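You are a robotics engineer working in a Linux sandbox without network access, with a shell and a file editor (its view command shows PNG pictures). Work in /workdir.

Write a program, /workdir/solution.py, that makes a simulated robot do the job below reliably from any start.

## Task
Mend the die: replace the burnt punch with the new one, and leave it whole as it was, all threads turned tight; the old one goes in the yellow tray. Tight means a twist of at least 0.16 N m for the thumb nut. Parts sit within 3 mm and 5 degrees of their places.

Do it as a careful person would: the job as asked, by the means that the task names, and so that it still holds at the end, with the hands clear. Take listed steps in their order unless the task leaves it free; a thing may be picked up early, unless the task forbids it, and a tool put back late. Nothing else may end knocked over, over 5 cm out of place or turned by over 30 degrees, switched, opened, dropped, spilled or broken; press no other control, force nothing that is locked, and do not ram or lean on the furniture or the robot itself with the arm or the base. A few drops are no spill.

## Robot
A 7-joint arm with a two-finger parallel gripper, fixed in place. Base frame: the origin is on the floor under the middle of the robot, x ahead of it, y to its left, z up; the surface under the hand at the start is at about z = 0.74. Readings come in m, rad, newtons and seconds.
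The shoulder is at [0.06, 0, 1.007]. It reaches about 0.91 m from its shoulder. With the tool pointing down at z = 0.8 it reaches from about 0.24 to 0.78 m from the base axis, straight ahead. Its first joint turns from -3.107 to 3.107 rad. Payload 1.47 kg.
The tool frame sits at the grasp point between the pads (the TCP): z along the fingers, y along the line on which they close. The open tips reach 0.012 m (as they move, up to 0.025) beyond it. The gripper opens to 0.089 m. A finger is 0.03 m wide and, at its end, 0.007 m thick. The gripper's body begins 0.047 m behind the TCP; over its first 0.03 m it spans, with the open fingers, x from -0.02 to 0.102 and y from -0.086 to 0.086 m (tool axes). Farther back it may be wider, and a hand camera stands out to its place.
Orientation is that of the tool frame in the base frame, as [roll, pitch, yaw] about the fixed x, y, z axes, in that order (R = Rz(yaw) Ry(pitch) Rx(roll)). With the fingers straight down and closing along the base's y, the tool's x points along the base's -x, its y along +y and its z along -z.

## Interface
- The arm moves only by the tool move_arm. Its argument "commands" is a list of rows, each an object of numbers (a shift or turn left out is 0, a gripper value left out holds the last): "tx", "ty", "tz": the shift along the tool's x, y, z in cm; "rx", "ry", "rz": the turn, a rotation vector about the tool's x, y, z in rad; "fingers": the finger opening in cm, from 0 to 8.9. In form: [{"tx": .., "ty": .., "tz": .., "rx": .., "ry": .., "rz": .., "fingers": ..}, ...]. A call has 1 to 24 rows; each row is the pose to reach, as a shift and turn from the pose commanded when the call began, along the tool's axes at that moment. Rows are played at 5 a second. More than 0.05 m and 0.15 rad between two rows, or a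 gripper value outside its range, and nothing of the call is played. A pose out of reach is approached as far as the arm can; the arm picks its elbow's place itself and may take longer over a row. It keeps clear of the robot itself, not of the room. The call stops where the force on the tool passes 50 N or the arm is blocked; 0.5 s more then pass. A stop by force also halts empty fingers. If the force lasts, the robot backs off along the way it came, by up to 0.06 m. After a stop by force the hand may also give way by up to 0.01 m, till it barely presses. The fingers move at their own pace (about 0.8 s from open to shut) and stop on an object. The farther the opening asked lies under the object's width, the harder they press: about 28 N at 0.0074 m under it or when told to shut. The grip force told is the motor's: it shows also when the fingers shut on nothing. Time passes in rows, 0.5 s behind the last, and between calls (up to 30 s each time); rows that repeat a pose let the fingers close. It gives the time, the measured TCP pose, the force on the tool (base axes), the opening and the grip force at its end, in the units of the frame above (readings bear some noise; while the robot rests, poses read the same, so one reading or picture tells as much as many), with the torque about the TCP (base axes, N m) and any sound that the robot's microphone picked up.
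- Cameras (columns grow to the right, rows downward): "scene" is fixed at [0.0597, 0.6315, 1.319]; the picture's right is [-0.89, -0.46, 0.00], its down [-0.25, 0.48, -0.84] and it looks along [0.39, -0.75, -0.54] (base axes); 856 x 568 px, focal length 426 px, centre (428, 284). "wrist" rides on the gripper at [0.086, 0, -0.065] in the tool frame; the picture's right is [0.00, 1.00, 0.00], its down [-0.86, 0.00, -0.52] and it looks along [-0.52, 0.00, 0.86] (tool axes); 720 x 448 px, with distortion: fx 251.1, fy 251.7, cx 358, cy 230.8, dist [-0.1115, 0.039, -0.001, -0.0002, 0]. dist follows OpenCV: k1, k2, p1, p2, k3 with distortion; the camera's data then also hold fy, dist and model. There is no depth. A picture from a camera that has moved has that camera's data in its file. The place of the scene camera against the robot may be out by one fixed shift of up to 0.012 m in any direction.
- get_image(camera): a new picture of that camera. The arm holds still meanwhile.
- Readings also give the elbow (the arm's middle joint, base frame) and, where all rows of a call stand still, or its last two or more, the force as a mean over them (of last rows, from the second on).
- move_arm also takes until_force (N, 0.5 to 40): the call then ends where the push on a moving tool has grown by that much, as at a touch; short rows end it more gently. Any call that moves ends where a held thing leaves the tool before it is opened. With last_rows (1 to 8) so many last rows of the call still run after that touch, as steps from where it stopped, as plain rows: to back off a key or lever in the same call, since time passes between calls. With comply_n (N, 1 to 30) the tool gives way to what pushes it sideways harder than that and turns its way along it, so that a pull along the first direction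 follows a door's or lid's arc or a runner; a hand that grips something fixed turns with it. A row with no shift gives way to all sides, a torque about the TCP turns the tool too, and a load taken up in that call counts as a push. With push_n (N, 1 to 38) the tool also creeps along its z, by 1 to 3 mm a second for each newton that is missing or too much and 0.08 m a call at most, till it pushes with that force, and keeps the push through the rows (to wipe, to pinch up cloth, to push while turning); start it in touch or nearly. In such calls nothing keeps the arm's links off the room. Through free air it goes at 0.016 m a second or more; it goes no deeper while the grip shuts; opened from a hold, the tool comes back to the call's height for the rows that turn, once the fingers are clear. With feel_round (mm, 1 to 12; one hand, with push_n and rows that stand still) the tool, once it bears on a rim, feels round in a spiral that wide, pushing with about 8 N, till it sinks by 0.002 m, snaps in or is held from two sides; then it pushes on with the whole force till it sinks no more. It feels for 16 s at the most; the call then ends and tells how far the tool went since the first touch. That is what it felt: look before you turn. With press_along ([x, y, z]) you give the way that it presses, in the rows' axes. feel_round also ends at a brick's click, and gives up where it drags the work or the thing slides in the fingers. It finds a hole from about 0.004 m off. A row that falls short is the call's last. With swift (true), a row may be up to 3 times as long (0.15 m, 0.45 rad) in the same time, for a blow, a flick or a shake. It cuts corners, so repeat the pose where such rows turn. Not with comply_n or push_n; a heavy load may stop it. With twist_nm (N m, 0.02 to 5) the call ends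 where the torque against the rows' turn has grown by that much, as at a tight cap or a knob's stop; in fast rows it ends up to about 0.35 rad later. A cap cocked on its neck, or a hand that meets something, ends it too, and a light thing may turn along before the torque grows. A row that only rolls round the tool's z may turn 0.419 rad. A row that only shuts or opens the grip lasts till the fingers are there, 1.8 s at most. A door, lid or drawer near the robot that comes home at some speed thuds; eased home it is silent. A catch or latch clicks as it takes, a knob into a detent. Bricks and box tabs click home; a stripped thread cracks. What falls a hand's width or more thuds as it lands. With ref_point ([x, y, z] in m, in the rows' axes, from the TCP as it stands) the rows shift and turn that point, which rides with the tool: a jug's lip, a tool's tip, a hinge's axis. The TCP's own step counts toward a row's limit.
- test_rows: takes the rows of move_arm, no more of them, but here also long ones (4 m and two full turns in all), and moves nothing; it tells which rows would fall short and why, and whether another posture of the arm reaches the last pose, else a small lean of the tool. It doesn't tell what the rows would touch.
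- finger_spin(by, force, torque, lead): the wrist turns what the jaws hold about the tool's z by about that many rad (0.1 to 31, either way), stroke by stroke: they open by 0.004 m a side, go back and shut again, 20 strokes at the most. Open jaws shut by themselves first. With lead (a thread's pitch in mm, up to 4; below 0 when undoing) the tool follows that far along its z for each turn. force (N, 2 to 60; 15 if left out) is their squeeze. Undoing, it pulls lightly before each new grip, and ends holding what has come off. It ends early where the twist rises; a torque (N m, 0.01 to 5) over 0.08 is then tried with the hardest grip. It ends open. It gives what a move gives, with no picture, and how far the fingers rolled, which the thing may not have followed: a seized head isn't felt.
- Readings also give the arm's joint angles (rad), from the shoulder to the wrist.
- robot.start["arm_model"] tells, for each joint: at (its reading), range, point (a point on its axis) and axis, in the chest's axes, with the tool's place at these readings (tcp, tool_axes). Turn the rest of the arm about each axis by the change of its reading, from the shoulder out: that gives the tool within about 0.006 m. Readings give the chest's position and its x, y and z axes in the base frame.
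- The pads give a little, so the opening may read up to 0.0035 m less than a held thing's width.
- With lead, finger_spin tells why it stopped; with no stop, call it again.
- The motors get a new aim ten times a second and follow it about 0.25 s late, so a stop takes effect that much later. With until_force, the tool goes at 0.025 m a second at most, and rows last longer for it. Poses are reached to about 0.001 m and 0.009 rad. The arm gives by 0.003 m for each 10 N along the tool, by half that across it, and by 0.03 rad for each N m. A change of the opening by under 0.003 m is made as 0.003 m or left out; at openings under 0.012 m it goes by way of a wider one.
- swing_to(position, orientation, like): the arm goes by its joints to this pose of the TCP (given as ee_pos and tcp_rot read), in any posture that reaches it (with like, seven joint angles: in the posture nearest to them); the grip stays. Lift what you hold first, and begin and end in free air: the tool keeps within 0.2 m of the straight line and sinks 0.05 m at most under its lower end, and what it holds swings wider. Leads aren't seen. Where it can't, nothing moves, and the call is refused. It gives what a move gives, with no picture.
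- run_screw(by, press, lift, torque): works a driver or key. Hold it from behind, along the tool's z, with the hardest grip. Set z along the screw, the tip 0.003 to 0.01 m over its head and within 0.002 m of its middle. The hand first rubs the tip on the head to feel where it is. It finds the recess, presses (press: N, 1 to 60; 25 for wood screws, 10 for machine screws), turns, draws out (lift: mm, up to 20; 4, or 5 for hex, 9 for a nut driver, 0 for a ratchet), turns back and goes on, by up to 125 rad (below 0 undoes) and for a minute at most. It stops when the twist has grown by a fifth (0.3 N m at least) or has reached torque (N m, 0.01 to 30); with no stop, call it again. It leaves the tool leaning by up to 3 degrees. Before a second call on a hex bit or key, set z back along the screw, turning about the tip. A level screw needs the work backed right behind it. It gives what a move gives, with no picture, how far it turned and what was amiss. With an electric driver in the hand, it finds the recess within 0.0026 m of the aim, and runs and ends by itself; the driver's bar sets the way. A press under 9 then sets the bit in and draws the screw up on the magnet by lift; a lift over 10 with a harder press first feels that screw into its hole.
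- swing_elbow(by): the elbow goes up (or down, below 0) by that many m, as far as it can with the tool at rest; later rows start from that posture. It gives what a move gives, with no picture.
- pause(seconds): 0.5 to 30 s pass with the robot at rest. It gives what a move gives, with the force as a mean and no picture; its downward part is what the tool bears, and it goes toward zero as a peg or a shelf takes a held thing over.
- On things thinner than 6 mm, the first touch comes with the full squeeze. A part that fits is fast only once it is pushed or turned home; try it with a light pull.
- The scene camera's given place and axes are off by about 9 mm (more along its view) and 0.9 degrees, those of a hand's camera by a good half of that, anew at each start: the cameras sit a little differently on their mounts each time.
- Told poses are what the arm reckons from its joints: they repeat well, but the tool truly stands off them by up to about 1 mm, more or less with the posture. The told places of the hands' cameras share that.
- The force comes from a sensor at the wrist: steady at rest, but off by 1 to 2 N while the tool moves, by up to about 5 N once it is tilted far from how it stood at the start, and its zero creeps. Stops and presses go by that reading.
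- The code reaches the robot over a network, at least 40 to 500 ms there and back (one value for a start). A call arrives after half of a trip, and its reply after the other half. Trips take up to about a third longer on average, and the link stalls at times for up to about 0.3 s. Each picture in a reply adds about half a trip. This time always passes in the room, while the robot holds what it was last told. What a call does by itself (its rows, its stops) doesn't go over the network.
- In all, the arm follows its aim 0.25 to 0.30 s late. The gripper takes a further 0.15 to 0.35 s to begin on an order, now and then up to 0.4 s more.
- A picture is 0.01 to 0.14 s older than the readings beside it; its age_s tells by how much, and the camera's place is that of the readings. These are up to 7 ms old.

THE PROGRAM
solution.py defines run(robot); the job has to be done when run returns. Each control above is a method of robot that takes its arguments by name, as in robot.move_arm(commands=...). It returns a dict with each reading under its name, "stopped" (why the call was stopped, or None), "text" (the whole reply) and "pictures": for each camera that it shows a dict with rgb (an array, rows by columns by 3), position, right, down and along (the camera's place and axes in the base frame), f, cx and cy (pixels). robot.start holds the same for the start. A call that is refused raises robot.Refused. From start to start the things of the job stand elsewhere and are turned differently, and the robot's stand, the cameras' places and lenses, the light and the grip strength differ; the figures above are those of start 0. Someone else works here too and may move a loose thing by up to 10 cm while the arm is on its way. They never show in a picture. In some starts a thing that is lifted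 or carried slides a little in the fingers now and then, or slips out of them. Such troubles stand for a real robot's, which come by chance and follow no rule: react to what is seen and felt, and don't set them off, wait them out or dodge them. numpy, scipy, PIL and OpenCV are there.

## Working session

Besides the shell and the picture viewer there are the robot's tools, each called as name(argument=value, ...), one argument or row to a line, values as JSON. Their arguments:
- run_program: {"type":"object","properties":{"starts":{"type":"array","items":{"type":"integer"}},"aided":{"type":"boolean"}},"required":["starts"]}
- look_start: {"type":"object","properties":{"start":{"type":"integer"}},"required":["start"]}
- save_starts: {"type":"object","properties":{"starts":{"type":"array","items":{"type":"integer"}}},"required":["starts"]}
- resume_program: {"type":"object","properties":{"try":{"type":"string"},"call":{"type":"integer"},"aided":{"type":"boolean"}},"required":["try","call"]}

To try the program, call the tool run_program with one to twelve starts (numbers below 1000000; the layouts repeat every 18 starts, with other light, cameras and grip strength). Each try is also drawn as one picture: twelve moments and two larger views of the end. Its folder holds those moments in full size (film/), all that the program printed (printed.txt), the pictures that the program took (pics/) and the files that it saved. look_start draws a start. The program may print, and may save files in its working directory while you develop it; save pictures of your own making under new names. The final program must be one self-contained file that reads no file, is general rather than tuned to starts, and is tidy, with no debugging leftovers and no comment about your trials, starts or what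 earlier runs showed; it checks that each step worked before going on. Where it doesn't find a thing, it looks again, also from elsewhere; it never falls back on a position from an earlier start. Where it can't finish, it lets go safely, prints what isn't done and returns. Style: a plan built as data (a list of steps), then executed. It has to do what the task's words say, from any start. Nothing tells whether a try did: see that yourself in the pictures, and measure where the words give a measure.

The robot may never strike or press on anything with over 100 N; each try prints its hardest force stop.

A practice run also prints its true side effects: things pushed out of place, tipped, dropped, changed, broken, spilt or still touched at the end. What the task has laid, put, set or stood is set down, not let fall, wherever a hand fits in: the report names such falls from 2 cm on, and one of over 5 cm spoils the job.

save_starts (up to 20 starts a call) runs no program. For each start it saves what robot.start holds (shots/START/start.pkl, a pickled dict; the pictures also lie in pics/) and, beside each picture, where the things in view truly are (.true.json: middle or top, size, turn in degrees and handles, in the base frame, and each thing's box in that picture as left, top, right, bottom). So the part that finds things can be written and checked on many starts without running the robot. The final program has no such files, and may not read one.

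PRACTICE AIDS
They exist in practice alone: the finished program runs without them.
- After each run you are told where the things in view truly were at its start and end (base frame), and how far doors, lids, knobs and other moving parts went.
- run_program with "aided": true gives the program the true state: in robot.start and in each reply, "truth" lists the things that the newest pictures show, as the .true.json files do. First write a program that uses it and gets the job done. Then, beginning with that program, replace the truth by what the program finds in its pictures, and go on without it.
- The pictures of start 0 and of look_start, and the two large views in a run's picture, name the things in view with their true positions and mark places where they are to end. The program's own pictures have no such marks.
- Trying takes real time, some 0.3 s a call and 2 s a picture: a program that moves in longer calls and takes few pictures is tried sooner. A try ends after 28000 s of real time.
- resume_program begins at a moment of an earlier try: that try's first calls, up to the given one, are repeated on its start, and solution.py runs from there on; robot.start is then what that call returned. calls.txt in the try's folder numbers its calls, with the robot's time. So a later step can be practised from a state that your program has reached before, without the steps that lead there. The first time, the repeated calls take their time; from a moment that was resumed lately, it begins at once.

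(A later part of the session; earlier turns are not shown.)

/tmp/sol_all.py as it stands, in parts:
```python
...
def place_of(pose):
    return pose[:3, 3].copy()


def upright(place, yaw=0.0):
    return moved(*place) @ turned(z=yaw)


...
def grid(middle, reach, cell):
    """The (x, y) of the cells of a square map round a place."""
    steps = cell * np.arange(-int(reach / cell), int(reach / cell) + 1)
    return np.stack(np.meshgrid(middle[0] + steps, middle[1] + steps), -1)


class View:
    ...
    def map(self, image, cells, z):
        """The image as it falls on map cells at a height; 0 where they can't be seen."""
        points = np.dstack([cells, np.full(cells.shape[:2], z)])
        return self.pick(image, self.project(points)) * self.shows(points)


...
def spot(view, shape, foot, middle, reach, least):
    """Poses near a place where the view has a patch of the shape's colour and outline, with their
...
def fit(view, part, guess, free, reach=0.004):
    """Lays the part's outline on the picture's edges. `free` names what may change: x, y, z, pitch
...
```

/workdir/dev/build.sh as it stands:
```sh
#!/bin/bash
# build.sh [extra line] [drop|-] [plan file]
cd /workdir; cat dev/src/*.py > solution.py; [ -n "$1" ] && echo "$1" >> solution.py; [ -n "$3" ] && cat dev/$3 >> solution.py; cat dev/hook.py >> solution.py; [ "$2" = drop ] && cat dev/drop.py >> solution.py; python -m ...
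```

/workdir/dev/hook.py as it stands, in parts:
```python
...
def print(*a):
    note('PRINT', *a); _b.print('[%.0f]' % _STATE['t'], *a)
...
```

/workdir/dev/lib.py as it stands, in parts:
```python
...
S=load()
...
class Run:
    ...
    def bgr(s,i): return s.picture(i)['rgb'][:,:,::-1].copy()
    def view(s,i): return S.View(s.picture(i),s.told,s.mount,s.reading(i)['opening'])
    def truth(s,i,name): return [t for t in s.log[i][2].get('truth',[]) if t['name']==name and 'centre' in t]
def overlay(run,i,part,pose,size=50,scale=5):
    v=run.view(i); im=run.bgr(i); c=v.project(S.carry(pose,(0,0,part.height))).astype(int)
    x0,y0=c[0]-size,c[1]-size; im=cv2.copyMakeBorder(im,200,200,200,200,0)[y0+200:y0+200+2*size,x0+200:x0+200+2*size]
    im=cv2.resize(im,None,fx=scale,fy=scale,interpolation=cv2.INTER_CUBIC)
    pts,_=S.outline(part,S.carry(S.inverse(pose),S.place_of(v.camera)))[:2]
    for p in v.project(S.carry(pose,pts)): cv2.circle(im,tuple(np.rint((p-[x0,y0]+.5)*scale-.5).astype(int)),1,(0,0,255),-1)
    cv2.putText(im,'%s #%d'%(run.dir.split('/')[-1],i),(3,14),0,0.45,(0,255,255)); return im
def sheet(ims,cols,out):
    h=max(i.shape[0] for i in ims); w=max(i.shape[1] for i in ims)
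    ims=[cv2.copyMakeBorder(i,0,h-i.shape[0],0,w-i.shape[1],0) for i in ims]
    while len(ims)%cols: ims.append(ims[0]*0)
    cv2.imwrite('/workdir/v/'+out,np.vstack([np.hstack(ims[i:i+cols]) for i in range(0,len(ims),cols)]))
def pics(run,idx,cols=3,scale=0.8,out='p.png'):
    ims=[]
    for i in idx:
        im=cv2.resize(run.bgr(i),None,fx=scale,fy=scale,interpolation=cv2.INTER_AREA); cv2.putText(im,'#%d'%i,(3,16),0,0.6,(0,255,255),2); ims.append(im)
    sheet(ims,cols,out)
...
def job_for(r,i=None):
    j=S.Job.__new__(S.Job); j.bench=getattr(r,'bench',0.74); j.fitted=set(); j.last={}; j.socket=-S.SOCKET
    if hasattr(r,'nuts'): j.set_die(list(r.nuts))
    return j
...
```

```bash
cd /workdir/runs; for s in 13 15 2 12; do echo "#### $s"; sed -n '/== flip/,$p' 023_start$s/notes.txt | grep -v "sight\|nut_is\|release" | cut -c1-200; done
```

```text
#### 13
[ 172 #84] == flip
[ 183 #89]    find right thumb nut -> <right thumb nut [0.4551 0.5098 0.7395]/[0. 0. 0.] 2.20> 
[ 183 #89]    best_hold <thumb nut [0.4551 0.5098 0.7395]/[0. 0. 0.] 2.20> -> [0.445  0.5071 0.7684]/[-180.    14.3 -165. ] 
[ 215 #102]    bring -> [0.6649 0.3137 0.9091]/[180.   14.4  27.4] [-0.003   0.      0.0303]/[180.   14.4   0. ]
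[ 225 #107]    tip_up thumb nut -> None [ 0.54  0.57 -0.08  2.23 -0.02 -0.97  0.05]
[ 225 #107] == start the right thumb nut
[ 229 #109]       TRUE ['thumb nut [0.022 0.007 0.158] tilt 90']
[ 234 #111]    locate_hub -> <thumb nut(side) [0.6529 0.3092 0.8805]/[   0.    0. -152.] 0.98> 
[ 234 #111]    find right thumb nut -> <thumb nut(side) [0.6529 0.3092 0.8805]/[   0.    0. -152.] 0.98> 
[ 234 #111]    best_hold <thumb nut(side) [0.6529 0.3092 0.8805]/[   0.    0. -152.] 0.98> -> None 
[ 234 #111]    best_hold <thumb nut(side) [0.6529 0.3092 0.8805]/[   0.    0. -152.] 0.98> -> [0.6608 0.3134 0.907 ]/[180.   0.  28.] 
[ 236 #113]    free_place right thumb nut -> None {'right thumb nut': [0.22, 0.205]}
[ 256 #121]    bring -> [0.4469 0.5148 0.7664]/[180.    0.  146.3] [-0.0095  0.      0.0269]/[-180.    0. -180.]
[ 269 #128]       TRUE ['thumb nut [0.222 0.205 0.017] tilt 90']
[ 274 #130]    locate_hub -> <thumb nut(side) [0.4548 0.5095 0.7395]/[  0.   0. -36.] 0.98> 
[ 274 #130]    find right thumb nut -> <thumb nut(side) [0.4548 0.5095 0.7395]/[  0.   0. -36.] 0.98> 
[ 274 #130]    best_hold <thumb nut(side) [0.4548 0.5095 0.7395]/[  0.   0. -36.] 0.98> -> [0.4657 0.5016 0.7679]/[180.   14.3 -36. ] 
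[ 299 #141]    bring -> [0.6676 0.3152 0.909 ]/[180.   14.4  27.4] [-0.006  0.     0.031]/[180.   14.4   0. ]
[ 309 #146]    tip_up thumb nut(side) -> None [ 0.68  0.61 -0.25  2.19 -0.05 -0.97  0.16]
[ 322 #153]    locate_hub -> <right thumb nut [0.6558 0.3091 0.8805]/[0. 0. 0.] 2.00> 
[ 322 #153]    find right thumb nut -> <right thumb nut [0.6558 0.3091 0.8805]/[0. 0. 0.] 2.00> 
[ 322 #153]    best_hold <right thumb nut [0.6558 0.3091 0.8805]/[0. 0. 0.] 2.00> -> [0.6558 0.3091 0.9075]/[180.   0.  30.] 
[ 336 #160]    bring -> [0.6595 0.2013 0.9158]/[180.    0.2  18.6] [0.0002 0.     0.0268]/[180.    0.2   0. ]
[ 344 #164] PRINT The die is mended.
[ 344 #164] == withdraw
[ 347 #166] real time 417
#### 15
[ 181 #84] == flip
[ 186 #86]    unwind -> None [-0.1   0.53  0.04  1.18 -0.02  1.43 -1.49]
[ 194 #90]    find right thumb nut -> <right thumb nut [ 0.6783 -0.0437  0.7402]/[0. 0. 0.] 2.20> 
[ 194 #90]    best_hold <thumb nut [ 0.6783 -0.0437  0.7402]/[0. 0. 0.] 2.20> -> [ 0.6709 -0.0363  0.7691]/[180.   14.3 135. ] 
[ 228 #103]    bring -> [ 0.649  -0.3636  0.91  ]/[180.   14.4 -31.7] [-0.0027  0.      0.0305]/[180.   14.4   0. ]
[ 230 #105]    unwind -> None [-0.55  0.82 -0.01  0.74  0.01  1.48 -0.01]
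[ 241 #110]    tip_up thumb nut -> None [-0.57  0.59  0.03  2.18  0.01 -0.96 -0.02]
[ 241 #110] == start the right thumb nut
[ 245 #112]       TRUE ['thumb nut [0.01  0.006 0.156] tilt 90']
[ 250 #114]    locate_hub -> <thumb nut(side) [ 0.6388 -0.3559  0.8812]/[  0.   0. 152.] 0.99> 
[ 250 #114]    find right thumb nut -> <thumb nut(side) [ 0.6388 -0.3559  0.8812]/[  0.   0. 152.] 0.99> 
[ 250 #114]    best_hold <thumb nut(side) [ 0.6388 -0.3559  0.8812]/[  0.   0. 152.] 0.99> -> None 
[ 250 #114]    best_hold <thumb nut(side) [ 0.6388 -0.3559  0.8812]/[  0.   0. 152.] 0.99> -> [ 0.6444 -0.3589  0.9086]/[180.   -8.6 -28. ] 
[ 253 #116]    free_place right thumb nut -> None {'right thumb nut': [0.26, 0.2]}
[ 274 #124]    bring -> [ 0.6784 -0.0358  0.7685]/[180.   -8.4  90.1] [-0.0109  0.      0.027 ]/[-180.     8.4 -180. ]
[ 288 #131]       TRUE ['thumb nut [0.261 0.2   0.015] tilt 90']
[ 293 #133]    locate_hub -> <thumb nut(side) [ 0.6784 -0.0426  0.7402]/[  0.   0. -92.] 0.98> 
[ 293 #133]    find right thumb nut -> <thumb nut(side) [ 0.6784 -0.0426  0.7402]/[  0.   0. -92.] 0.98> 
[ 293 #133]    best_hold <thumb nut(side) [ 0.6784 -0.0426  0.7402]/[  0.   0. -92.] 0.98> -> [ 0.6779 -0.056   0.7686]/[180.   14.3 -92. ] 
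[ 320 #144]    bring -> [ 0.652  -0.3655  0.9102]/[-180.    14.   -31.7] [-0.0063  0.      0.0315]/[180.  14.   0.]
[ 331 #149]    tip_up thumb nut(side) -> None [-0.49  0.62 -0.08  2.14 -0.02 -0.95  0.06]
[ 345 #156]    locate_hub -> <right thumb nut [ 0.641  -0.359   0.8812]/[0. 0. 0.] 2.00> 
[ 345 #156]    find right thumb nut -> <right thumb nut [ 0.641  -0.359   0.8812]/[0. 0. 0.] 2.00> 
[ 345 #156]    best_hold <right thumb nut [ 0.641  -0.359   0.8812]/[0. 0. 0.] 2.00> -> [ 0.641  -0.359   0.9082]/[180.   0. -30.] 
[ 359 #163]    bring -> [ 0.5743 -0.4303  0.9165]/[180.    0.2 -39.9] [-0.0001  0.      0.0268]/[180.    0.2   0. ]
[ 368 #167] PRINT The die is mended.
[ 368 #167] == withdraw
[ 371 #169] real time 449
#### 2
[ 187 #83] == flip
[ 199 #88]    find right thumb nut -> <right thumb nut [0.4001 0.4703 0.7407]/[0. 0. 0.] 2.20> 
[ 199 #88]    best_hold <thumb nut [0.4001 0.4703 0.7407]/[0. 0. 0.] 2.20> -> [0.4001 0.4598 0.7696]/[180.   14.3 -90. ] 
[ 231 #100]    bring -> [0.6159 0.263  0.9109]/[180.   14.2  25.3] [-0.0033  0.      0.031 ]/[180.   14.2   0. ]
[ 234 #102]    unwind -> None [ 0.43  0.79  0.03  0.73 -0.02  1.79  0.  ]
[ 246 #107]    tip_up thumb nut -> None [ 0.52  0.45 -0.08  2.48 -0.01 -1.11  0.04]
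[ 246 #107] == start the right thumb nut
[ 250 #109]       TRUE ['thumb nut [0.021 0.006 0.156] tilt 90']
[ 255 #111]    locate_hub -> <thumb nut(side) [0.6035 0.2599 0.8817]/[   0.    0. -152.] 0.98> 
[ 255 #111]    find right thumb nut -> <thumb nut(side) [0.6035 0.2599 0.8817]/[   0.    0. -152.] 0.98> 
[ 255 #111]    best_hold <thumb nut(side) [0.6035 0.2599 0.8817]/[   0.    0. -152.] 0.98> -> None 
[ 255 #111]    best_hold <thumb nut(side) [0.6035 0.2599 0.8817]/[   0.    0. -152.] 0.98> -> [0.6114 0.2641 0.9082]/[180.   0.  28.] 
[ 258 #113]    free_place right thumb nut -> None {'right thumb nut': [0.22, 0.205]}
[ 282 #122]    bring -> [0.3971 0.4654 0.7674]/[180.    0.  147.2] [-0.0094  0.      0.0267]/[-180.    0. -180.]
[ 296 #129]       TRUE ['thumb nut [0.221 0.206 0.014] tilt 90']
[ 301 #131]    locate_hub -> <thumb nut(side) [0.405  0.4588 0.7407]/[  0.   0. -32.] 0.98> 
[ 301 #131]    find right thumb nut -> <thumb nut(side) [0.405  0.4588 0.7407]/[  0.   0. -32.] 0.98> 
[ 301 #131]    best_hold <thumb nut(side) [0.405  0.4588 0.7407]/[  0.   0. -32.] 0.98> -> [0.4164 0.4517 0.7691]/[180.   14.3 -32. ] 
[ 329 #142]    bring -> [0.6182 0.2641 0.9099]/[180.   14.5  25.3] [-0.0058  0.      0.0307]/[180.   14.5   0. ]
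[ 341 #147]    tip_up thumb nut(side) -> None [ 0.67  0.49 -0.26  2.44 -0.04 -1.09  0.14]
[ 355 #154]    locate_hub -> <right thumb nut [0.6067 0.259  0.8817]/[0. 0. 0.] 2.00> 
[ 355 #154]    find right thumb nut -> <right thumb nut [0.6067 0.259  0.8817]/[0. 0. 0.] 2.00> 
[ 355 #154]    best_hold <right thumb nut [0.6067 0.259  0.8817]/[0. 0. 0.] 2.00> -> [0.6067 0.259  0.9087]/[180.   0.  30.] 
[ 370 #161]    bring -> [0.6108 0.1526 0.9168]/[180.   -0.1  15.5] [-0.0006  0.      0.0266]/[180.   -0.1   0. ]
[ 380 #165] PRINT The die is mended.
[ 380 #165] == withdraw
[ 384 #167] real time 455
#### 12
[ 213 #94] == flip
[ 225 #99]    find right thumb nut -> <right thumb nut [0.4302 0.3299 0.7399]/[0. 0. 0.] 2.20> 
[ 225 #99]    best_hold <thumb nut [0.4302 0.3299 0.7399]/[0. 0. 0.] 2.20> -> [0.4198 0.3299 0.7688]/[180.   14.3 180. ] 
[ 261 #112]    bring -> [0.6161 0.0993 0.9099]/[180.   14.6  10.1] [-0.0029  0.      0.0308]/[180.   14.6   0. ]
[ 272 #117]    tip_up thumb nut -> None [ 0.23  0.37 -0.06  2.65 -0.01 -1.2   0.02]
[ 272 #117] == start the right thumb nut
[ 276 #119]       TRUE ['thumb nut [0.008 0.007 0.157] tilt 90']
[ 282 #121]    locate_hub -> <thumb nut(side) [0.6021 0.0987 0.8809]/[   0.    0. -168.] 0.99> 
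[ 282 #121]    find right thumb nut -> <thumb nut(side) [0.6021 0.0987 0.8809]/[   0.    0. -168.] 0.99> 
[ 282 #121]    best_hold <thumb nut(side) [0.6021 0.0987 0.8809]/[   0.    0. -168.] 0.99> -> None 
[ 282 #121]    best_hold <thumb nut(side) [0.6021 0.0987 0.8809]/[   0.    0. -168.] 0.99> -> [0.6109 0.1006 0.9074]/[180.   0.  12.] 
[ 285 #123]    free_place right thumb nut -> None {'right thumb nut': [0.24, 0.18]}
[ 309 #132]    bring -> [0.423  0.3367 0.7663]/[-180.     0.   135.8] [-0.0094  0.      0.0264]/[-180.    0. -180.]
[ 323 #139]       TRUE ['thumb nut [0.244 0.178 0.016] tilt 90']
[ 329 #141]    locate_hub -> <thumb nut(side) [0.4313 0.3332 0.7399]/[  0.   0. -44.] 0.98> 
[ 329 #141]    find right thumb nut -> <thumb nut(side) [0.4313 0.3332 0.7399]/[  0.   0. -44.] 0.98> 
[ 329 #141]    best_hold <thumb nut(side) [0.4313 0.3332 0.7399]/[  0.   0. -44.] 0.98> -> [0.4409 0.3239 0.7683]/[180.   14.3 -44. ] 
[ 357 #152]    bring -> [0.6194 0.0999 0.9097]/[180.   14.4  10.1] [-0.0063  0.      0.0314]/[180.   14.4   0. ]
[ 361 #154]    unwind -> None [ 0.18  0.61  0.    1.03 -0.    1.76  0.  ]
[ 373 #159]    tip_up thumb nut(side) -> None [ 0.17  0.4   0.01  2.61  0.   -1.19 -0.  ]
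[ 387 #166]    locate_hub -> <right thumb nut [0.6059 0.0983 0.8809]/[0. 0. 0.] 2.00> 
[ 387 #166]    find right thumb nut -> <right thumb nut [0.6059 0.0983 0.8809]/[0. 0. 0.] 2.00> 
[ 387 #166]    best_hold <right thumb nut [0.6059 0.0983 0.8809]/[0. 0. 0.] 2.00> -> [0.6059 0.0983 0.9079]/[180.   0.  15.] 
[ 403 #173]    bring -> [0.6098 0.0022 0.9163]/[180.   -0.2   0.2] [-0.0002  0.      0.0269]/[180.   -0.2   0. ]
[ 413 #177] PRINT The die is mended.
[ 413 #177] == withdraw
[ 417 #179] real time 482
```

```bash
cd /workdir/dev; ./build.sh "DROP_SEED=2; DROP_ROWS=(8,36); DROP_CHANCE={'burnt':1.0,'new punch':1.0}" drop
```

```text
1404 solution.py
```

run_program(
  starts=[1,5,7,12,13,17],
  aided=true,
)

```text
start 1: the program ran to its end; ended at 1312 s after 487 calls; force stops 0; side effects: worn punch was dropped, not set down; picture: runs/024_start1/film.png
truly, at the start (base frame, m): flange pilot middle [0.71, 0.04, 0.775], turned -90.0 degrees; punch plate middle [0.71, 0.04, 0.832], turned -90.0 degrees; black backing bar middle [0.71, 0.04, 0.862], turned -90.0 degrees; blue top plate middle [0.71, 0.04, 0.874], turned -90.0 degrees; silver punch middle [0.71, 0.086, 0.828], turned -90.0 degrees; new punch middle [0.783, -0.155, 0.769], turned -48.0 degrees; die anvil middle [0.71, 0.086, 0.771], turned -90.0 degrees; die spring middle [0.71, 0.128, 0.797], turned -90.0 degrees; die anvil middle [0.71, -0.006, 0.771], turned -90.0 degrees; die spring middle [0.71, -0.048, 0.797], turned -90.0 degrees; thumb nut middle [0.71, 0.128, 0.891], turned -90.0 degrees; thumb nut middle [0.71, -0.048, 0.891], turned -90.0 degrees; burnt punch middle [0.71, -0.006, 0.828], turned -90.0 degrees; yellow tray top [0.645, 0.259, 0.744], turned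 -66.0 degrees; tape measure middle [0.51, -0.18, 0.773], turned -91.0 degrees; yellow tray middle [0.645, 0.259, 0.757], turned -66.0 degrees
truly, at the end (base frame, m): flange pilot middle [0.71, 0.04, 0.775], turned -90.0 degrees; punch plate middle [0.71, 0.04, 0.832], turned -90.0 degrees; black backing bar middle [0.711, 0.04, 0.862], turned -90.0 degrees; blue top plate middle [0.711, 0.04, 0.874], turned -90.0 degrees; silver punch middle [0.71, 0.086, 0.828], turned -90.0 degrees; new punch middle [0.711, -0.006, 0.828], turned -131.0 degrees; die anvil middle [0.71, 0.086, 0.771], turned -90.0 degrees; die spring middle [0.71, 0.128, 0.797], turned -90.0 degrees; die anvil middle [0.71, -0.006, 0.771], turned -90.0 degrees; die spring middle [0.71, -0.048, 0.797], turned -90.0 degrees; thumb nut middle [0.71, 0.128, 0.891], turned -101.0 degrees; thumb nut middle [0.71, -0.048, 0.891], turned -38.0 degrees; burnt punch middle [0.677, 0.272, 0.754], turned -3.0 degrees; yellow tray top [0.643, 0.258, 0.744], turned -67.0 degrees; yellow tray middle [0.643, 0.258, 0.757], turned -67.0 degrees
[499] put the burnt punch in the tray: the burnt punch slipped out of the fingers
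[551] put the new punch in: the new punch slipped out of the fingers
[1308] The die is mended.

start 5: the program ran to its end; ended at 666 s after 285 calls; force stops 0; side effects: none; picture: runs/024_start5/film.png
truly, at the start (base frame, m): flange pilot middle [0.601, -0.403, 0.775], turned -135.0 degrees; punch plate middle [0.601, -0.403, 0.832], turned -135.0 degrees; black backing bar middle [0.601, -0.403, 0.862], turned -135.0 degrees; blue top plate middle [0.601, -0.403, 0.874], turned -135.0 degrees; silver punch middle [0.633, -0.371, 0.828], turned -135.0 degrees; new punch middle [0.546, -0.592, 0.769], turned 6.0 degrees; die anvil middle [0.633, -0.371, 0.771], turned -135.0 degrees; die spring middle [0.663, -0.341, 0.797], turned -135.0 degrees; die anvil middle [0.568, -0.436, 0.771], turned -135.0 degrees; die spring middle [0.539, -0.465, 0.797], turned -135.0 degrees; thumb nut middle [0.663, -0.341, 0.891], turned -135.0 degrees; thumb nut middle [0.539, -0.465, 0.891], turned -135.0 degrees; burnt punch middle [0.568, -0.436, 0.828], turned -135.0 degrees; yellow tray top [0.726, -0.206, 0.744], turned -128.0 degrees; tape measure middle [0.304, -0.417, 0.773], turned -136.0 degrees; green solenoid valve middle [0.258, -0.647, 0.765], turned -133.0 degrees
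truly, at the end (base frame, m): flange pilot middle [0.601, -0.403, 0.775], turned -135.0 degrees; punch plate middle [0.601, -0.403, 0.832], turned -135.0 degrees; black backing bar middle [0.502, -0.304, 0.745], turned -135.0 degrees; blue top plate middle [0.438, -0.24, 0.747], turned -135.0 degrees; silver punch middle [0.633, -0.371, 0.828], turned -135.0 degrees; new punch middle [0.646, -0.527, 0.75], turned -33.0 degrees; die anvil middle [0.633, -0.371, 0.771], turned -135.0 degrees; die spring middle [0.663, -0.341, 0.797], turned -135.0 degrees; die anvil middle [0.568, -0.436, 0.771], turned -135.0 degrees; die spring middle [0.539, -0.465, 0.797], turned -135.0 degrees; thumb nut middle [0.608, -0.171, 0.749], turned 65.0 degrees; thumb nut middle [0.658, -0.107, 0.749], turned 91.0 degrees; burnt punch middle [0.726, -0.205, 0.773], turned -106.0 degrees; yellow tray top [0.726, -0.206, 0.744], turned -128.0 degrees; leaflet middle [0.818, -0.577, 0.873], turned -145.0 degrees; tape measure middle [0.304, -0.417, 0.773], turned -136.0 degrees
[196] take off the right thumb nut: the right thumb nut slipped out of the fingers
[452] put the burnt punch in the tray: the burnt punch slipped out of the fingers
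[561] put the new punch in: the new punch slipped out of the fingers
[576] put the new punch in: the new punch lies where the hand cannot get at it
[590] put the new punch in: the new punch lies where the hand cannot get at it
[605] put the new punch in: the new punch lies where the hand cannot get at it
[620] put the new punch in: the new punch lies where the hand cannot get at it
[634] put the new punch in: the new punch lies where the hand cannot get at it
[649] put the new punch in: the new punch lies where the hand cannot get at it
[664] put the new punch in: the new punch lies where the hand cannot get at it
[664] Not done: put the new punch in; put the backing bar back; put the top plate back; start the left thumb nut; turn the left thumb nut tight; start the right thumb nut; turn the right thumb nut tight; see that the burnt punch is still in the tray.

start 7: the program ran to its end; ended at 1768 s after 715 calls; force stops 0; side effects: solenoid valve tipped; solenoid valve was pushed out of place; picture: runs/024_start7/film.png
truly, at the start (base frame, m): flange pilot middle [0.66, 0.14, 0.775], turned -90.0 degrees; punch plate middle [0.66, 0.14, 0.832], turned -90.0 degrees; black backing bar middle [0.66, 0.14, 0.862], turned -90.0 degrees; blue top plate middle [0.66, 0.14, 0.874], turned -90.0 degrees; silver punch middle [0.66, 0.186, 0.828], turned -90.0 degrees; new punch middle [0.549, -0.085, 0.769], turned 109.0 degrees; die anvil middle [0.66, 0.186, 0.771], turned -90.0 degrees; die spring middle [0.66, 0.228, 0.797], turned -90.0 degrees; die anvil middle [0.66, 0.094, 0.771], turned -90.0 degrees; die spring middle [0.66, 0.052, 0.797], turned -90.0 degrees; thumb nut middle [0.66, 0.228, 0.891], turned -90.0 degrees; thumb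 nut middle [0.66, 0.052, 0.891], turned -90.0 degrees; burnt punch middle [0.66, 0.094, 0.828], turned -90.0 degrees; yellow tray top [0.691, 0.388, 0.744], turned -92.0 degrees
truly, at the end (base frame, m): flange pilot middle [0.66, 0.14, 0.775], turned -90.0 degrees; punch plate middle [0.66, 0.14, 0.832], turned -90.0 degrees; black backing bar middle [0.519, 0.14, 0.745], turned -90.0 degrees; blue top plate middle [0.43, 0.141, 0.747], turned -90.0 degrees; silver punch middle [0.66, 0.186, 0.828], turned -90.0 degrees; new punch middle [0.656, 0.151, 0.868], turned 116.0 degrees; die anvil middle [0.66, 0.186, 0.771], turned -90.0 degrees; die spring middle [0.66, 0.228, 0.797], turned -90.0 degrees; die anvil middle [0.66, 0.094, 0.771], turned -90.0 degrees; die spring middle [0.66, 0.052, 0.797], turned -90.0 degrees; thumb nut middle [0.5, 0.311, 0.749], turned 128.0 degrees; thumb nut middle [0.491, 0.39, 0.749], turned 137.0 degrees; burnt punch middle [0.679, 0.391, 0.773], turned -114.0 degrees; yellow tray top [0.691, 0.388, 0.744], turned -92.0 degrees; tape measure middle [0.46, -0.08, 0.773], turned -91.0 degrees; orange solenoid valve middle [0.506, -0.138, 0.752], turned 112.0 degrees
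[409] put the burnt punch in the tray: the burnt punch slipped out of the fingers
[454] put the new punch in: the new punch slipped out of the fingers
[651] put the new punch in: the arm was stopped on its way
[746] put the new punch in: the arm was stopped on its way
[778] put the new punch in: the arm was stopped on its way
[1028] put the new punch in: no hold was found on the new punch
[1286] put the new punch in: no hold was found on the new punch
[1540] put the new punch in: no hold was found on the new punch
[1765] put the new punch in: the arm was stopped on its way
[1765] Not done: put the new punch in; put the backing bar back; put the top plate back; start the left thumb nut; turn the left thumb nut tight; start the right thumb nut; turn the right thumb nut tight; see that the burnt punch is still in the tray.

start 12: the program ran to its end; ended at 1315 s after 524 calls; force stops 0; side effects: none; picture: runs/024_start12/film.png
truly, at the start (base frame, m): flange pilot middle [0.61, 0.09, 0.775], turned -90.0 degrees; punch plate middle [0.61, 0.09, 0.832], turned -90.0 degrees; black backing bar middle [0.61, 0.09, 0.862], turned -90.0 degrees; blue top plate middle [0.61, 0.09, 0.874], turned -90.0 degrees; silver punch middle [0.61, 0.136, 0.828], turned -90.0 degrees; new punch middle [0.482, 0.154, 0.769], turned 135.0 degrees; die anvil middle [0.61, 0.136, 0.771], turned -90.0 degrees; die spring middle [0.61, 0.178, 0.797], turned -90.0 degrees; die anvil middle [0.61, 0.044, 0.771], turned -90.0 degrees; die spring middle [0.61, 0.002, 0.797], turned -90.0 degrees; thumb nut middle [0.61, 0.178, 0.891], turned -90.0 degrees; thumb nut middle [0.61, 0.002, 0.891], turned -90.0 degrees; burnt punch middle [0.61, 0.044, 0.828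], turned -90.0 degrees; yellow tray top [0.543, 0.329, 0.744], turned -86.0 degrees; yellow tray middle [0.543, 0.329, 0.757], turned -86.0 degrees
truly, at the end (base frame, m): flange pilot middle [0.61, 0.09, 0.775], turned -90.0 degrees; punch plate middle [0.61, 0.09, 0.832], turned -90.0 degrees; black backing bar middle [0.474, -0.01, 0.745], turned -89.0 degrees; blue top plate middle [0.38, 0.09, 0.747], turned -90.0 degrees; silver punch middle [0.61, 0.136, 0.828], turned -90.0 degrees; new punch middle [0.346, -0.08, 0.769], turned 19.0 degrees; die anvil middle [0.61, 0.136, 0.771], turned -90.0 degrees; die spring middle [0.61, 0.178, 0.797], turned -90.0 degrees; die anvil middle [0.61, 0.044, 0.771], turned -90.0 degrees; die spring middle [0.61, 0.002, 0.797], turned -90.0 degrees; thumb nut middle [0.44, 0.25, 0.749], turned 127.0 degrees; thumb nut middle [0.43, 0.329, 0.749], turned 153.0 degrees; burnt punch middle [0.61, 0.044, 0.828], turned -87.0 degrees; yellow tray top [0.543, 0.329, 0.744], turned -86.0 degrees; tape measure middle [0.41, -0.13, 0.773], turned -91.0 degrees; green solenoid valve middle [0.54, -0.325, 0.765], turned -88.0 degrees
[494] put the burnt punch in the tray: the burnt punch slipped out of the fingers
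[546] put the new punch in: the new punch slipped out of the fingers
[921] put the new punch in: the new punch did not go home
[983] put the new punch in: the arm was stopped on its way
[1044] put the new punch in: the arm was stopped on its way
[1105] put the new punch in: the arm was stopped on its way
[1166] put the new punch in: the arm was stopped on its way
[1228] put the new punch in: the arm was stopped on its way
[1293] put the new punch in: the arm was stopped on its way
[1293] Not done: put the new punch in; put the backing bar back; put the top plate back; start the left thumb nut; turn the left thumb nut tight; start the right thumb nut; turn the right thumb nut tight; see that the burnt punch is still in the tray.

start 13: the program ran to its end; ended at 1104 s after 482 calls; force stops 0; side effects: none; picture: runs/024_start13/film.png
truly, at the start (base frame, m): flange pilot middle [0.66, 0.29, 0.775], turned -90.0 degrees; punch plate middle [0.66, 0.29, 0.832], turned -90.0 degrees; black backing bar middle [0.66, 0.29, 0.862], turned -90.0 degrees; blue top plate middle [0.66, 0.29, 0.874], turned -90.0 degrees; silver punch middle [0.66, 0.336, 0.828], turned -90.0 degrees; new punch middle [0.671, 0.076, 0.769], turned 135.0 degrees; die anvil middle [0.66, 0.336, 0.771], turned -90.0 degrees; die spring middle [0.66, 0.378, 0.797], turned -90.0 degrees; die anvil middle [0.66, 0.244, 0.771], turned -90.0 degrees; die spring middle [0.66, 0.202, 0.797], turned -90.0 degrees; thumb nut middle [0.66, 0.378, 0.891], turned -90.0 degrees; thumb nut middle [0.66, 0.202, 0.891], turned -90.0 degrees; burnt punch middle [0.66, 0.244, 0.828], turned -90.0 degrees; yellow tray top [0.647, 0.573, 0.744], turned -105.0 degrees
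truly, at the end (base frame, m): flange pilot middle [0.66, 0.29, 0.775], turned -90.0 degrees; punch plate middle [0.66, 0.29, 0.832], turned -90.0 degrees; black backing bar middle [0.66, 0.29, 0.862], turned -90.0 degrees; blue top plate middle [0.66, 0.29, 0.874], turned -90.0 degrees; silver punch middle [0.66, 0.336, 0.828], turned -90.0 degrees; new punch middle [0.66, 0.244, 0.828], turned -126.0 degrees; die anvil middle [0.66, 0.336, 0.771], turned -90.0 degrees; die spring middle [0.66, 0.378, 0.797], turned -90.0 degrees; die anvil middle [0.66, 0.244, 0.771], turned -90.0 degrees; die spring middle [0.66, 0.202, 0.797], turned -90.0 degrees; thumb nut middle [0.66, 0.378, 0.891], turned -136.0 degrees; thumb nut middle [0.66, 0.202, 0.891], turned -32.0 degrees; burnt punch middle [0.635, 0.544, 0.754], turned -74.0 degrees; yellow tray top [0.647, 0.573, 0.744], turned -105.0 degrees; yellow tray middle [0.647, 0.573, 0.757], turned -105.0 degrees
[417] put the burnt punch in the tray: the burnt punch slipped out of the fingers
[458] put the burnt punch in the tray: the arm was stopped on its way
[564] put the new punch in: the new punch slipped out of the fingers
[1101] The die is mended.

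start 17: the program ran to its end; ended at 1171 s after 516 calls; force stops 0; side effects: none; picture: runs/024_start17/film.png
truly, at the start (base frame, m): flange pilot middle [0.61, 0.24, 0.775], turned -90.0 degrees; punch plate middle [0.61, 0.24, 0.832], turned -90.0 degrees; black backing bar middle [0.61, 0.24, 0.862], turned -90.0 degrees; blue top plate middle [0.61, 0.24, 0.874], turned -90.0 degrees; silver punch middle [0.61, 0.286, 0.828], turned -90.0 degrees; new punch middle [0.551, 0.189, 0.769], turned -37.0 degrees; die anvil middle [0.61, 0.286, 0.771], turned -90.0 degrees; die spring middle [0.61, 0.328, 0.797], turned -90.0 degrees; die anvil middle [0.61, 0.194, 0.771], turned -90.0 degrees; die spring middle [0.61, 0.152, 0.797], turned -90.0 degrees; thumb nut middle [0.61, 0.328, 0.891], turned -90.0 degrees; thumb nut middle [0.61, 0.152, 0.891], turned -90.0 degrees; burnt punch middle [0.61, 0.194, 0.828], turned -90.0 degrees; yellow tray top [0.554, 0.482, 0.744], turned -125.0 degrees; tape measure middle [0.41, 0.02, 0.773], turned -91.0 degrees; green solenoid valve middle [0.54, -0.175, 0.765], turned -88.0 degrees
truly, at the end (base frame, m): flange pilot middle [0.61, 0.24, 0.775], turned -90.0 degrees; punch plate middle [0.61, 0.24, 0.832], turned -90.0 degrees; black backing bar middle [0.61, 0.24, 0.862], turned -90.0 degrees; blue top plate middle [0.61, 0.24, 0.874], turned -90.0 degrees; silver punch middle [0.61, 0.286, 0.828], turned -90.0 degrees; new punch middle [0.61, 0.194, 0.828], turned -81.0 degrees; die anvil middle [0.61, 0.286, 0.771], turned -90.0 degrees; die spring middle [0.61, 0.328, 0.797], turned -90.0 degrees; die anvil middle [0.61, 0.194, 0.771], turned -90.0 degrees; die spring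 middle [0.61, 0.152, 0.797], turned -90.0 degrees; thumb nut middle [0.61, 0.328, 0.891], turned -21.0 degrees; thumb nut middle [0.61, 0.152, 0.891], turned -29.0 degrees; burnt punch middle [0.553, 0.482, 0.773], turned -66.0 degrees; yellow tray top [0.554, 0.482, 0.744], turned -125.0 degrees; yellow tray middle [0.554, 0.482, 0.757], turned -125.0 degrees
[414] put the burnt punch in the tray: the burnt punch slipped out of the fingers
[468] put the new punch in: the new punch slipped out of the fingers
[834] start the left thumb nut: the left thumb nut is not where it was
[1168] The die is mended.
```

```bash
cd /workdir/runs; for s in 12; do echo "#### $s"; sed -n '/== put the burnt/,$p' 024_start$s/notes.txt | grep -v "nut_is\|release" | cut -c1-210 | head -110; done
```

```text
#### 12
[ 465 #197] == put the burnt punch in the tray
[ 468 #199]    sight yellow tray -> [<yellow tray [0.5427 0.3299 0.7401]/[ 0.   0.  94.4] 2.15>] 
[ 471 #201]    sight yellow tray -> [<yellow tray [0.5427 0.3299 0.7401]/[ 0.   0.  94.4] 2.15>] 
[ 471 #201]    find yellow tray -> <yellow tray [0.5427 0.3299 0.7401]/[ 0.   0.  94.4] 2.15> 
[ 471 #201]    best_hold <burnt punch [0.6097 0.0443 0.7991]/[ 0.  0. 90.] 0.00> -> [0.6097 0.0443 0.8671]/[180.   0.  90.] 
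[ 494 #210] DROPPED burnt punch die frame [-0.046 -0.     0.246] opening 0.0
[ 494 #210] PRINT put the burnt punch in the tray: the burnt punch slipped out of the fingers
[ 497 #212]    sight yellow tray -> [<yellow tray [0.5425 0.3299 0.7401]/[ 0.   0.  94.4] 2.14>] 
[ 500 #214]    sight yellow tray -> [<yellow tray [0.5428 0.3297 0.7401]/[ 0.   0.  94.4] 2.14>] 
[ 500 #214]    find yellow tray -> <yellow tray [0.5428 0.3297 0.7401]/[ 0.   0.  94.4] 2.14> 
[ 500 #214]    in_tray -> True 
[ 500 #214] == put the new punch in
[ 503 #216]    sight new punch -> [<new punch [0.4813 0.154  0.7401]/[0. 0. 0.] 2.20>, <new punch [0.4471 0.2379 0.7401]/[0. 0. 0.] 1.73>] 
[ 511 #218]    sight new punch -> [<new punch [0.4812 0.1543 0.7401]/[0. 0. 0.] 2.20>] 
[ 511 #218]    find new punch -> <new punch [0.4812 0.1543 0.7401]/[0. 0. 0.] 2.20> 
[ 511 #218]    best_hold <new punch [0.4812 0.1543 0.7401]/[0. 0. 0.] 2.20> -> [0.4812 0.1543 0.8081]/[180.   0. 165.] 
[ 542 #229] HEARD ['heard: thud']
[ 546 #231] DROPPED new punch die frame [-0.019  0.032  0.246] opening 0.0
[ 546 #231] PRINT put the new punch in: the new punch slipped out of the fingers
[ 550 #233]       TRUE ['new punch [0.008 0.079 0.01 ] tilt 84']
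[ 550 #233]    sight new punch -> [<new punch(side) [0.5089 0.0986 0.7401]/[  0.   0. 180.] 1.00>] 
[ 560 #235]    sight new punch -> [<new punch(side) [0.5119 0.0986 0.7401]/[  0.   0. 180.] 1.00>] 
[ 560 #235]    find new punch -> <new punch(side) [0.5119 0.0986 0.7401]/[  0.   0. 180.] 1.00> 
[ 560 #235]    best_hold <new punch(side) [0.5119 0.0986 0.7401]/[  0.   0. 180.] 1.00> -> None 
[ 560 #235]    best_hold <new punch(side) [0.5119 0.0986 0.7401]/[  0.   0. 180.] 1.00> -> [0.5041 0.0986 0.7696]/[180.  -25.8   0. ] 
[ 565 #237]    free_place new punch -> None {'right thumb nut': [0.24, 0.18], 'left thumb nut': [0.16, 0.17], 'top plate': [0.0, 0.23], 'backing bar': [-0.1, 0.135], 'new punch': [-0.17, 0.265]}
[ 598 #249]    bring -> [ 0.3473 -0.0728  0.7697]/[-180.   -25.9 -109.7] [-0.0062  0.      0.0299]/[-180.    25.9 -180. ]
[ 613 #256]       TRUE ['new punch [-0.187  0.271  0.01 ] tilt 84']
[ 613 #256]    sight new punch -> [<new punch(side) [ 0.3447 -0.0783  0.7401]/[ 0.  0. 72.] 1.00>, <new punch(side) [ 0.3327 -0.1173  0.7401]/[   0.    0. -108.] 0.84>] 
[ 622 #258]    sight new punch -> [<new punch(side) [ 0.3447 -0.0783  0.7401]/[ 0.  0. 72.] 1.00>] 
[ 622 #258]    find new punch -> <new punch(side) [ 0.3447 -0.0783  0.7401]/[ 0.  0. 72.] 1.00> 
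[ 622 #258]    best_hold <new punch(side) [ 0.3447 -0.0783  0.7401]/[ 0.  0. 72.] 1.00> -> [ 0.3456 -0.0758  0.7675]/[180.    8.6  72. ] 
[ 656 #269]    bring -> [0.6086 0.0981 0.8664]/[-180.     8.7   10.1] [0.0012 0.     0.0275]/[180.    8.7   0. ]
[ 660 #271]    unwind -> None [ 0.18  0.45  0.    1.16 -0.    1.68  0.  ]
[ 672 #276]    tip_up new punch(side) -> None [ 0.24  0.42 -0.07  2.62 -0.01 -1.19  0.03]
[ 677 #279]    sight new punch -> [<new punch [0.6047 0.0987 0.8391]/[0. 0. 0.] 1.50>, <new punch(side) [0.5949 0.1026 0.8391]/[  0.   0. 128.] 0.62>] 
[ 684 #281]    sight new punch -> [] 
[ 689 #283]    sight new punch -> [] 
[ 693 #285]    sight new punch -> [<new punch [0.4472 0.3091 0.7401]/[0. 0. 0.] 1.94>, <new punch [0.4565 0.2376 0.7401]/[0. 0. 0.] 1.86>] 
[ 705 #287]    sight new punch -> [] 
[ 709 #289]    sight new punch -> [] 
[ 714 #291]    sight new punch -> [] 
[ 719 #293]    sight new punch -> [<new punch [0.4355 0.2648 0.7401]/[0. 0. 0.] 1.85>] 
[ 726 #295]    sight new punch -> [<new punch [ 0.6628 -0.2844  0.7401]/[0. 0. 0.] 1.97>, <new punch [ 0.6229 -0.3059  0.7401]/[0. 0. 0.] 1.93>] 
[ 738 #297]    sight new punch -> [] 
[ 743 #299]    sight new punch -> [] 
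[ 749 #301]    sight new punch -> [] 
[ 754 #303]    sight new punch -> [] 
[ 758 #305]    sight new punch -> [] 
[ 763 #307]    sight new punch -> [] 
[ 768 #309]    sight new punch -> [] 
[ 773 #311]    sight new punch -> [] 
[ 780 #313]    sight new punch -> [<new punch [0.8079 0.1647 0.7401]/[0. 0. 0.] 1.94>, <new punch [0.445  0.3136 0.7401]/[0. 0. 0.] 1.86>] 
[ 792 #315]    sight new punch -> [] 
[ 796 #317]    sight new punch -> [] 
[ 802 #319]    sight new punch -> [] 
[ 806 #321]    sight new punch -> [] 
[ 811 #323]    sight new punch -> [] 
[ 816 #325]    sight new punch -> [] 
[ 821 #327]    sight new punch -> [<new punch [0.4967 0.3414 0.7401]/[0. 0. 0.] 1.87>, <new punch [0.4418 0.2359 0.7401]/[0. 0. 0.] 1.84>] 
[ 830 #329]    sight new punch -> [] 
[ 835 #331]    sight new punch -> [] 
[ 841 #333]    sight new punch -> [<new punch [0.6048 0.0988 0.8391]/[0. 0. 0.] 1.97>, <new punch [0.4647 0.2232 0.7401]/[0. 0. 0.] 1.90>] 
[ 851 #335]    sight new punch -> [] 
[ 855 #337]    sight new punch -> [] 
[ 860 #339]    sight new punch -> [] 
[ 864 #341]    sight new punch -> [<new punch [0.6041 0.0988 0.8391]/[0. 0. 0.] 1.71>] 
[ 864 #341]    find new punch -> <new punch [0.6041 0.0988 0.8391]/[0. 0. 0.] 1.71> 
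[ 864 #341]    best_hold <new punch [0.6041 0.0988 0.8391]/[0. 0. 0.] 1.71> -> [0.6041 0.0988 0.9071]/[180.   0.  15.] 
[ 889 #349]    bring -> [0.6097 0.044  0.8671]/[-180.    -0.3   90. ] [-0.0001  0.      0.068 ]/[180.   -0.3   0. ]
[ 921 #370] PRINT put the new punch in: the new punch did not go home
[ 931 #374]    bring -> [ 0.3447 -0.08    0.8081]/[-180.    -0.3   70.3] [-0.0001  0.      0.068 ]/[180.   -0.3   0. ]
[ 945 #381]    sight new punch -> [<new punch [ 0.3437 -0.0789  0.7401]/[0. 0. 0.] 2.20>, <new punch(side) [ 0.3417 -0.0828  0.7401]/[  0.   0. -96.] 0.59>] 
[ 951 #383]    sight new punch -> [<new punch [ 0.3438 -0.0787  0.7401]/[0. 0. 0.] 2.20>] 
[ 951 #383]    find new punch -> <new punch [ 0.3438 -0.0787  0.7401]/[0. 0. 0.] 2.20> 
[ 951 #383]    best_hold <new punch [ 0.3438 -0.0787  0.7401]/[0. 0. 0.] 2.20> -> [ 0.3438 -0.0787  0.8081]/[180.   0. -15.] 
[ 983 #394] PRINT put the new punch in: the arm was stopped on its way
[ 992 #398]    bring -> [ 0.3447 -0.0798  0.8086]/[180.    0.1  70.3] [0.0001 0.     0.0685]/[180.    0.1   0. ]
[1006 #405]    sight new punch -> [<new punch [ 0.3458 -0.0791  0.7401]/[0. 0. 0.] 2.20>, <new punch(side) [ 0.3417 -0.0828  0.7401]/[   0.    0. -120.] 0.59>] 
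[1012 #407]    sight new punch -> [<new punch [ 0.3458 -0.0791  0.7401]/[0. 0. 0.] 2.20>] 
[1012 #407]    find new punch -> <new punch [ 0.3458 -0.0791  0.7401]/[0. 0. 0.] 2.20> 
[1012 #407]    best_hold <new punch [ 0.3458 -0.0791  0.7401]/[0. 0. 0.] 2.20> -> [ 0.3458 -0.0791  0.8081]/[180.   0. -15.] 
[1044 #418] PRINT put the new punch in: the arm was stopped on its way
[1054 #422]    bring -> [ 0.3446 -0.0801  0.8086]/[-180.    -0.1   70.3] [0.0002 0.     0.0685]/[180.   -0.1   0. ]
[1067 #429]    sight new punch -> [<new punch [ 0.3452 -0.0799  0.7401]/[0. 0. 0.] 2.20>, <new punch(side) [ 0.3417 -0.0843  0.7401]/[   0.    0. -120.] 0.58>] 
[1074 #431]    sight new punch -> [<new punch [ 0.3453 -0.0796  0.7401]/[0. 0. 0.] 2.20>] 
[1074 #431]    find new punch -> <new punch [ 0.3453 -0.0796  0.7401]/[0. 0. 0.] 2.20> 
[1074 #431]    best_hold <new punch [ 0.3453 -0.0796  0.7401]/[0. 0. 0.] 2.20> -> [ 0.3453 -0.0796  0.8081]/[180.   0. -15.] 
[1105 #442] PRINT put the new punch in: the arm was stopped on its way
[1114 #446]    bring -> [ 0.3448 -0.0796  0.8085]/[180.    0.   70.3] [-0.0003  0.      0.0684]/[180.   0.   0.]
[1128 #453]    sight new punch -> [<new punch [ 0.3452 -0.0798  0.7401]/[0. 0. 0.] 2.16>, <new punch(side) [ 0.3417 -0.0843  0.7401]/[   0.    0. -120.] 0.58>] 
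[1135 #455]    sight new punch -> [<new punch [ 0.3453 -0.08    0.7401]/[0. 0. 0.] 2.20>] 
[1135 #455]    find new punch -> <new punch [ 0.3453 -0.08    0.7401]/[0. 0. 0.] 2.20> 
[1135 #455]    best_hold <new punch [ 0.3453 -0.08    0.7401]/[0. 0. 0.] 2.20> -> [ 0.3453 -0.08    0.8081]/[180.   0. -15.] 
[1166 #466] PRINT put the new punch in: the arm was stopped on its way
[1176 #470]    bring -> [ 0.3449 -0.0795  0.8081]/[180.    0.   70.3] [-0.0004  0.      0.068 ]/[180.   0.   0.]
[1189 #477]    sight new punch -> [<new punch [ 0.3456 -0.0796  0.7401]/[0. 0. 0.] 2.12>, <new punch(side) [ 0.3417 -0.0843  0.7401]/[   0.    0. -120.] 0.59>] 
[1197 #479]    sight new punch -> [<new punch [ 0.3456 -0.0796  0.7401]/[0. 0. 0.] 2.16>] 
[1197 #479]    find new punch -> <new punch [ 0.3456 -0.0796  0.7401]/[0. 0. 0.] 2.16> 
[1197 #479]    best_hold <new punch [ 0.3456 -0.0796  0.7401]/[0. 0. 0.] 2.16> -> [ 0.3456 -0.0796  0.8081]/[180.   0. -45.] 
[1228 #490] PRINT put the new punch in: the arm was stopped on its way
[1238 #494]    bring -> [ 0.3446 -0.0802  0.8085]/[-180.     0.1 -101.6] [-0.0003  0.      0.0684]/[180.    0.1   0. ]
[1249 #500]    unwind -> None [-0.28 -0.63  0.    2.47  0.01  1.31  1.49]
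[1254 #502]    sight new punch -> [<new punch [ 0.3463 -0.0803  0.7401]/[0. 0. 0.] 2.16>, <new punch(side) [ 0.3432 -0.0843  0.7401]/[   0.    0. -112.] 0.58>] 
[1261 #504]    sight new punch -> [<new punch [ 0.3462 -0.08    0.7401]/[0. 0. 0.] 2.10>] 
[1261 #504]    find new punch -> <new punch [ 0.3462 -0.08    0.7401]/[0. 0. 0.] 2.10> 
[1261 #504]    best_hold <new punch [ 0.3462 -0.08    0.7401]/[0. 0. 0.] 2.10> -> [ 0.3462 -0.08    0.8081]/[180.   0. -15.] 
[1293 #515] PRINT put the new punch in: the arm was stopped on its way
[1293 #515] PRINT Not done: put the new punch in; put the backing bar back; put the top plate back; start the left thumb nut; turn the left thumb nut tight; start the right thumb nut; turn the right thumb nut t
[1293 #515] == withdraw
```

```bash
cd /workdir/dev; cat > t.py <<'E'
from lib import *
r=Run('024_start12')
pics(r,[213,278,280,282,340,332],3,0.8)
E
python t.py
```

```text
(no output)
```

View /workdir/v/p.png

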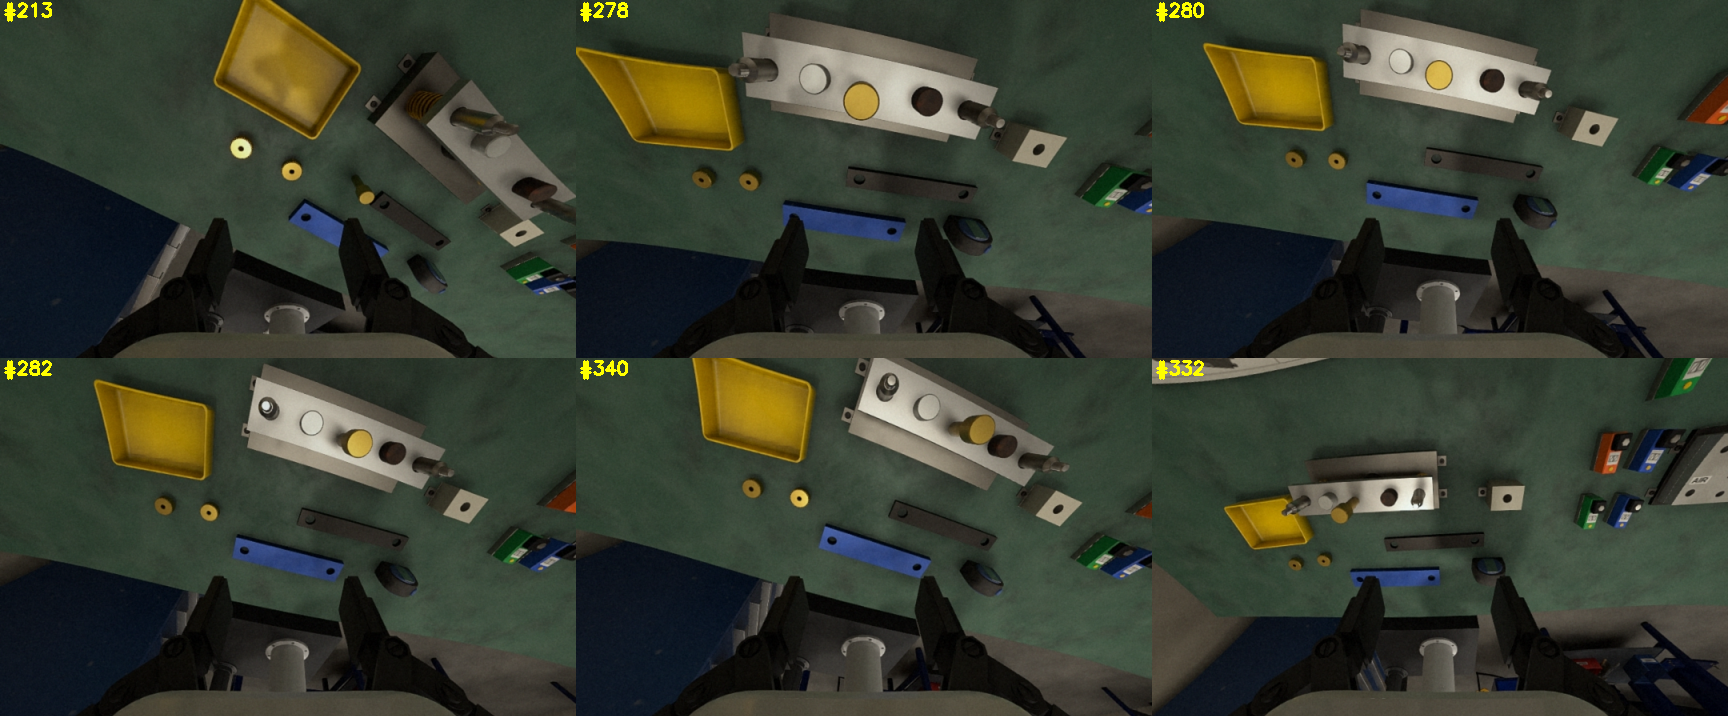

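```bash
cd /workdir/dev; cat > t.py <<'E'
from lib import *
r=Run('024_start12'); j=job_for(r)
v=r.view(213); tray=S.upright((0.5428,0.3297,0.7401),np.radians(94.4))
cells=S.grid(S.place_of(tray),0.08,0.001)
m=v.map(v.colour['brown'],cells,j.bench+0.035); print(m.sum())
im=r.bgr(213); 
a=cv2.resize(im[0:200,250:470],None,fx=3,fy=3); b=cv2.resize(cv2.cvtColor((v.colour['brown'][0:200,250:470]*255).astype(np.uint8),cv2.COLOR_GRAY2BGR),None,fx=3,fy=3)
print(im[60,320],im[90,335],im[100,380],im[40,300])
ims=[a,b]
for i in (278,280,282):
    v=r.view(i)
    for pose,sc in S.spot(v,S.NEW_PUNCH,j.bench+0.099,np.array([0.6047,0.0987,0]),0.04,0.2):
        p,met=S.fit(v,S.NEW_PUNCH,pose,'x y'); print(i,S.place_of(pose),sc,S.place_of(p),met, S.fit(v,S.NEW_PUNCH,pose,'x y z'), [t['centre'] for t in r.truth(i,'new punch')])
        ims.append(overlay(r,i,S.NEW_PUNCH,p,50,6))
sheet(ims,3,'p.png')
E
python t.py
```

```text
262.35532
[ 53 133 166] [ 32 102 133] [ 28 115 146] [  0  85 121]
278 [0.6047 0.0987 0.8391] 0.96686757 [0.6047 0.0987 0.8391] 0.5208333333333334 (array([[1.    , 0.    , 0.    , 0.6041],
       [0.    , 1.    , 0.    , 0.0981],
       [0.    , 0.    , 1.    , 0.8313],
       [0.    , 0.    , 0.    , 1.    ]]), np.float64(1.0)) [[0.605, 0.098, 0.868]]
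280 [0.6047 0.1002 0.8391] 0.8334908 [0.6043 0.0986 0.8391] 0.4791666666666667 (array([[1.    , 0.    , 0.    , 0.6047],
       [0.    , 1.    , 0.    , 0.0985],
       [0.    , 0.    , 1.    , 0.8267],
       [0.    , 0.    , 0.    , 1.    ]]), np.float64(1.0)) [[0.605, 0.098, 0.868]]
282 [0.6032 0.1002 0.8391] 0.97432154 [0.6043 0.0985 0.8391] 0.5227272727272727 (array([[1.    , 0.    , 0.    , 0.6053],
       [0.    , 1.    , 0.    , 0.0945],
       [0.    , 0.    , 1.    , 0.8279],
       [0.    , 0.    , 0.    , 1.    ]]), np.float64(1.0)) [[0.605, 0.098, 0.868]]
```

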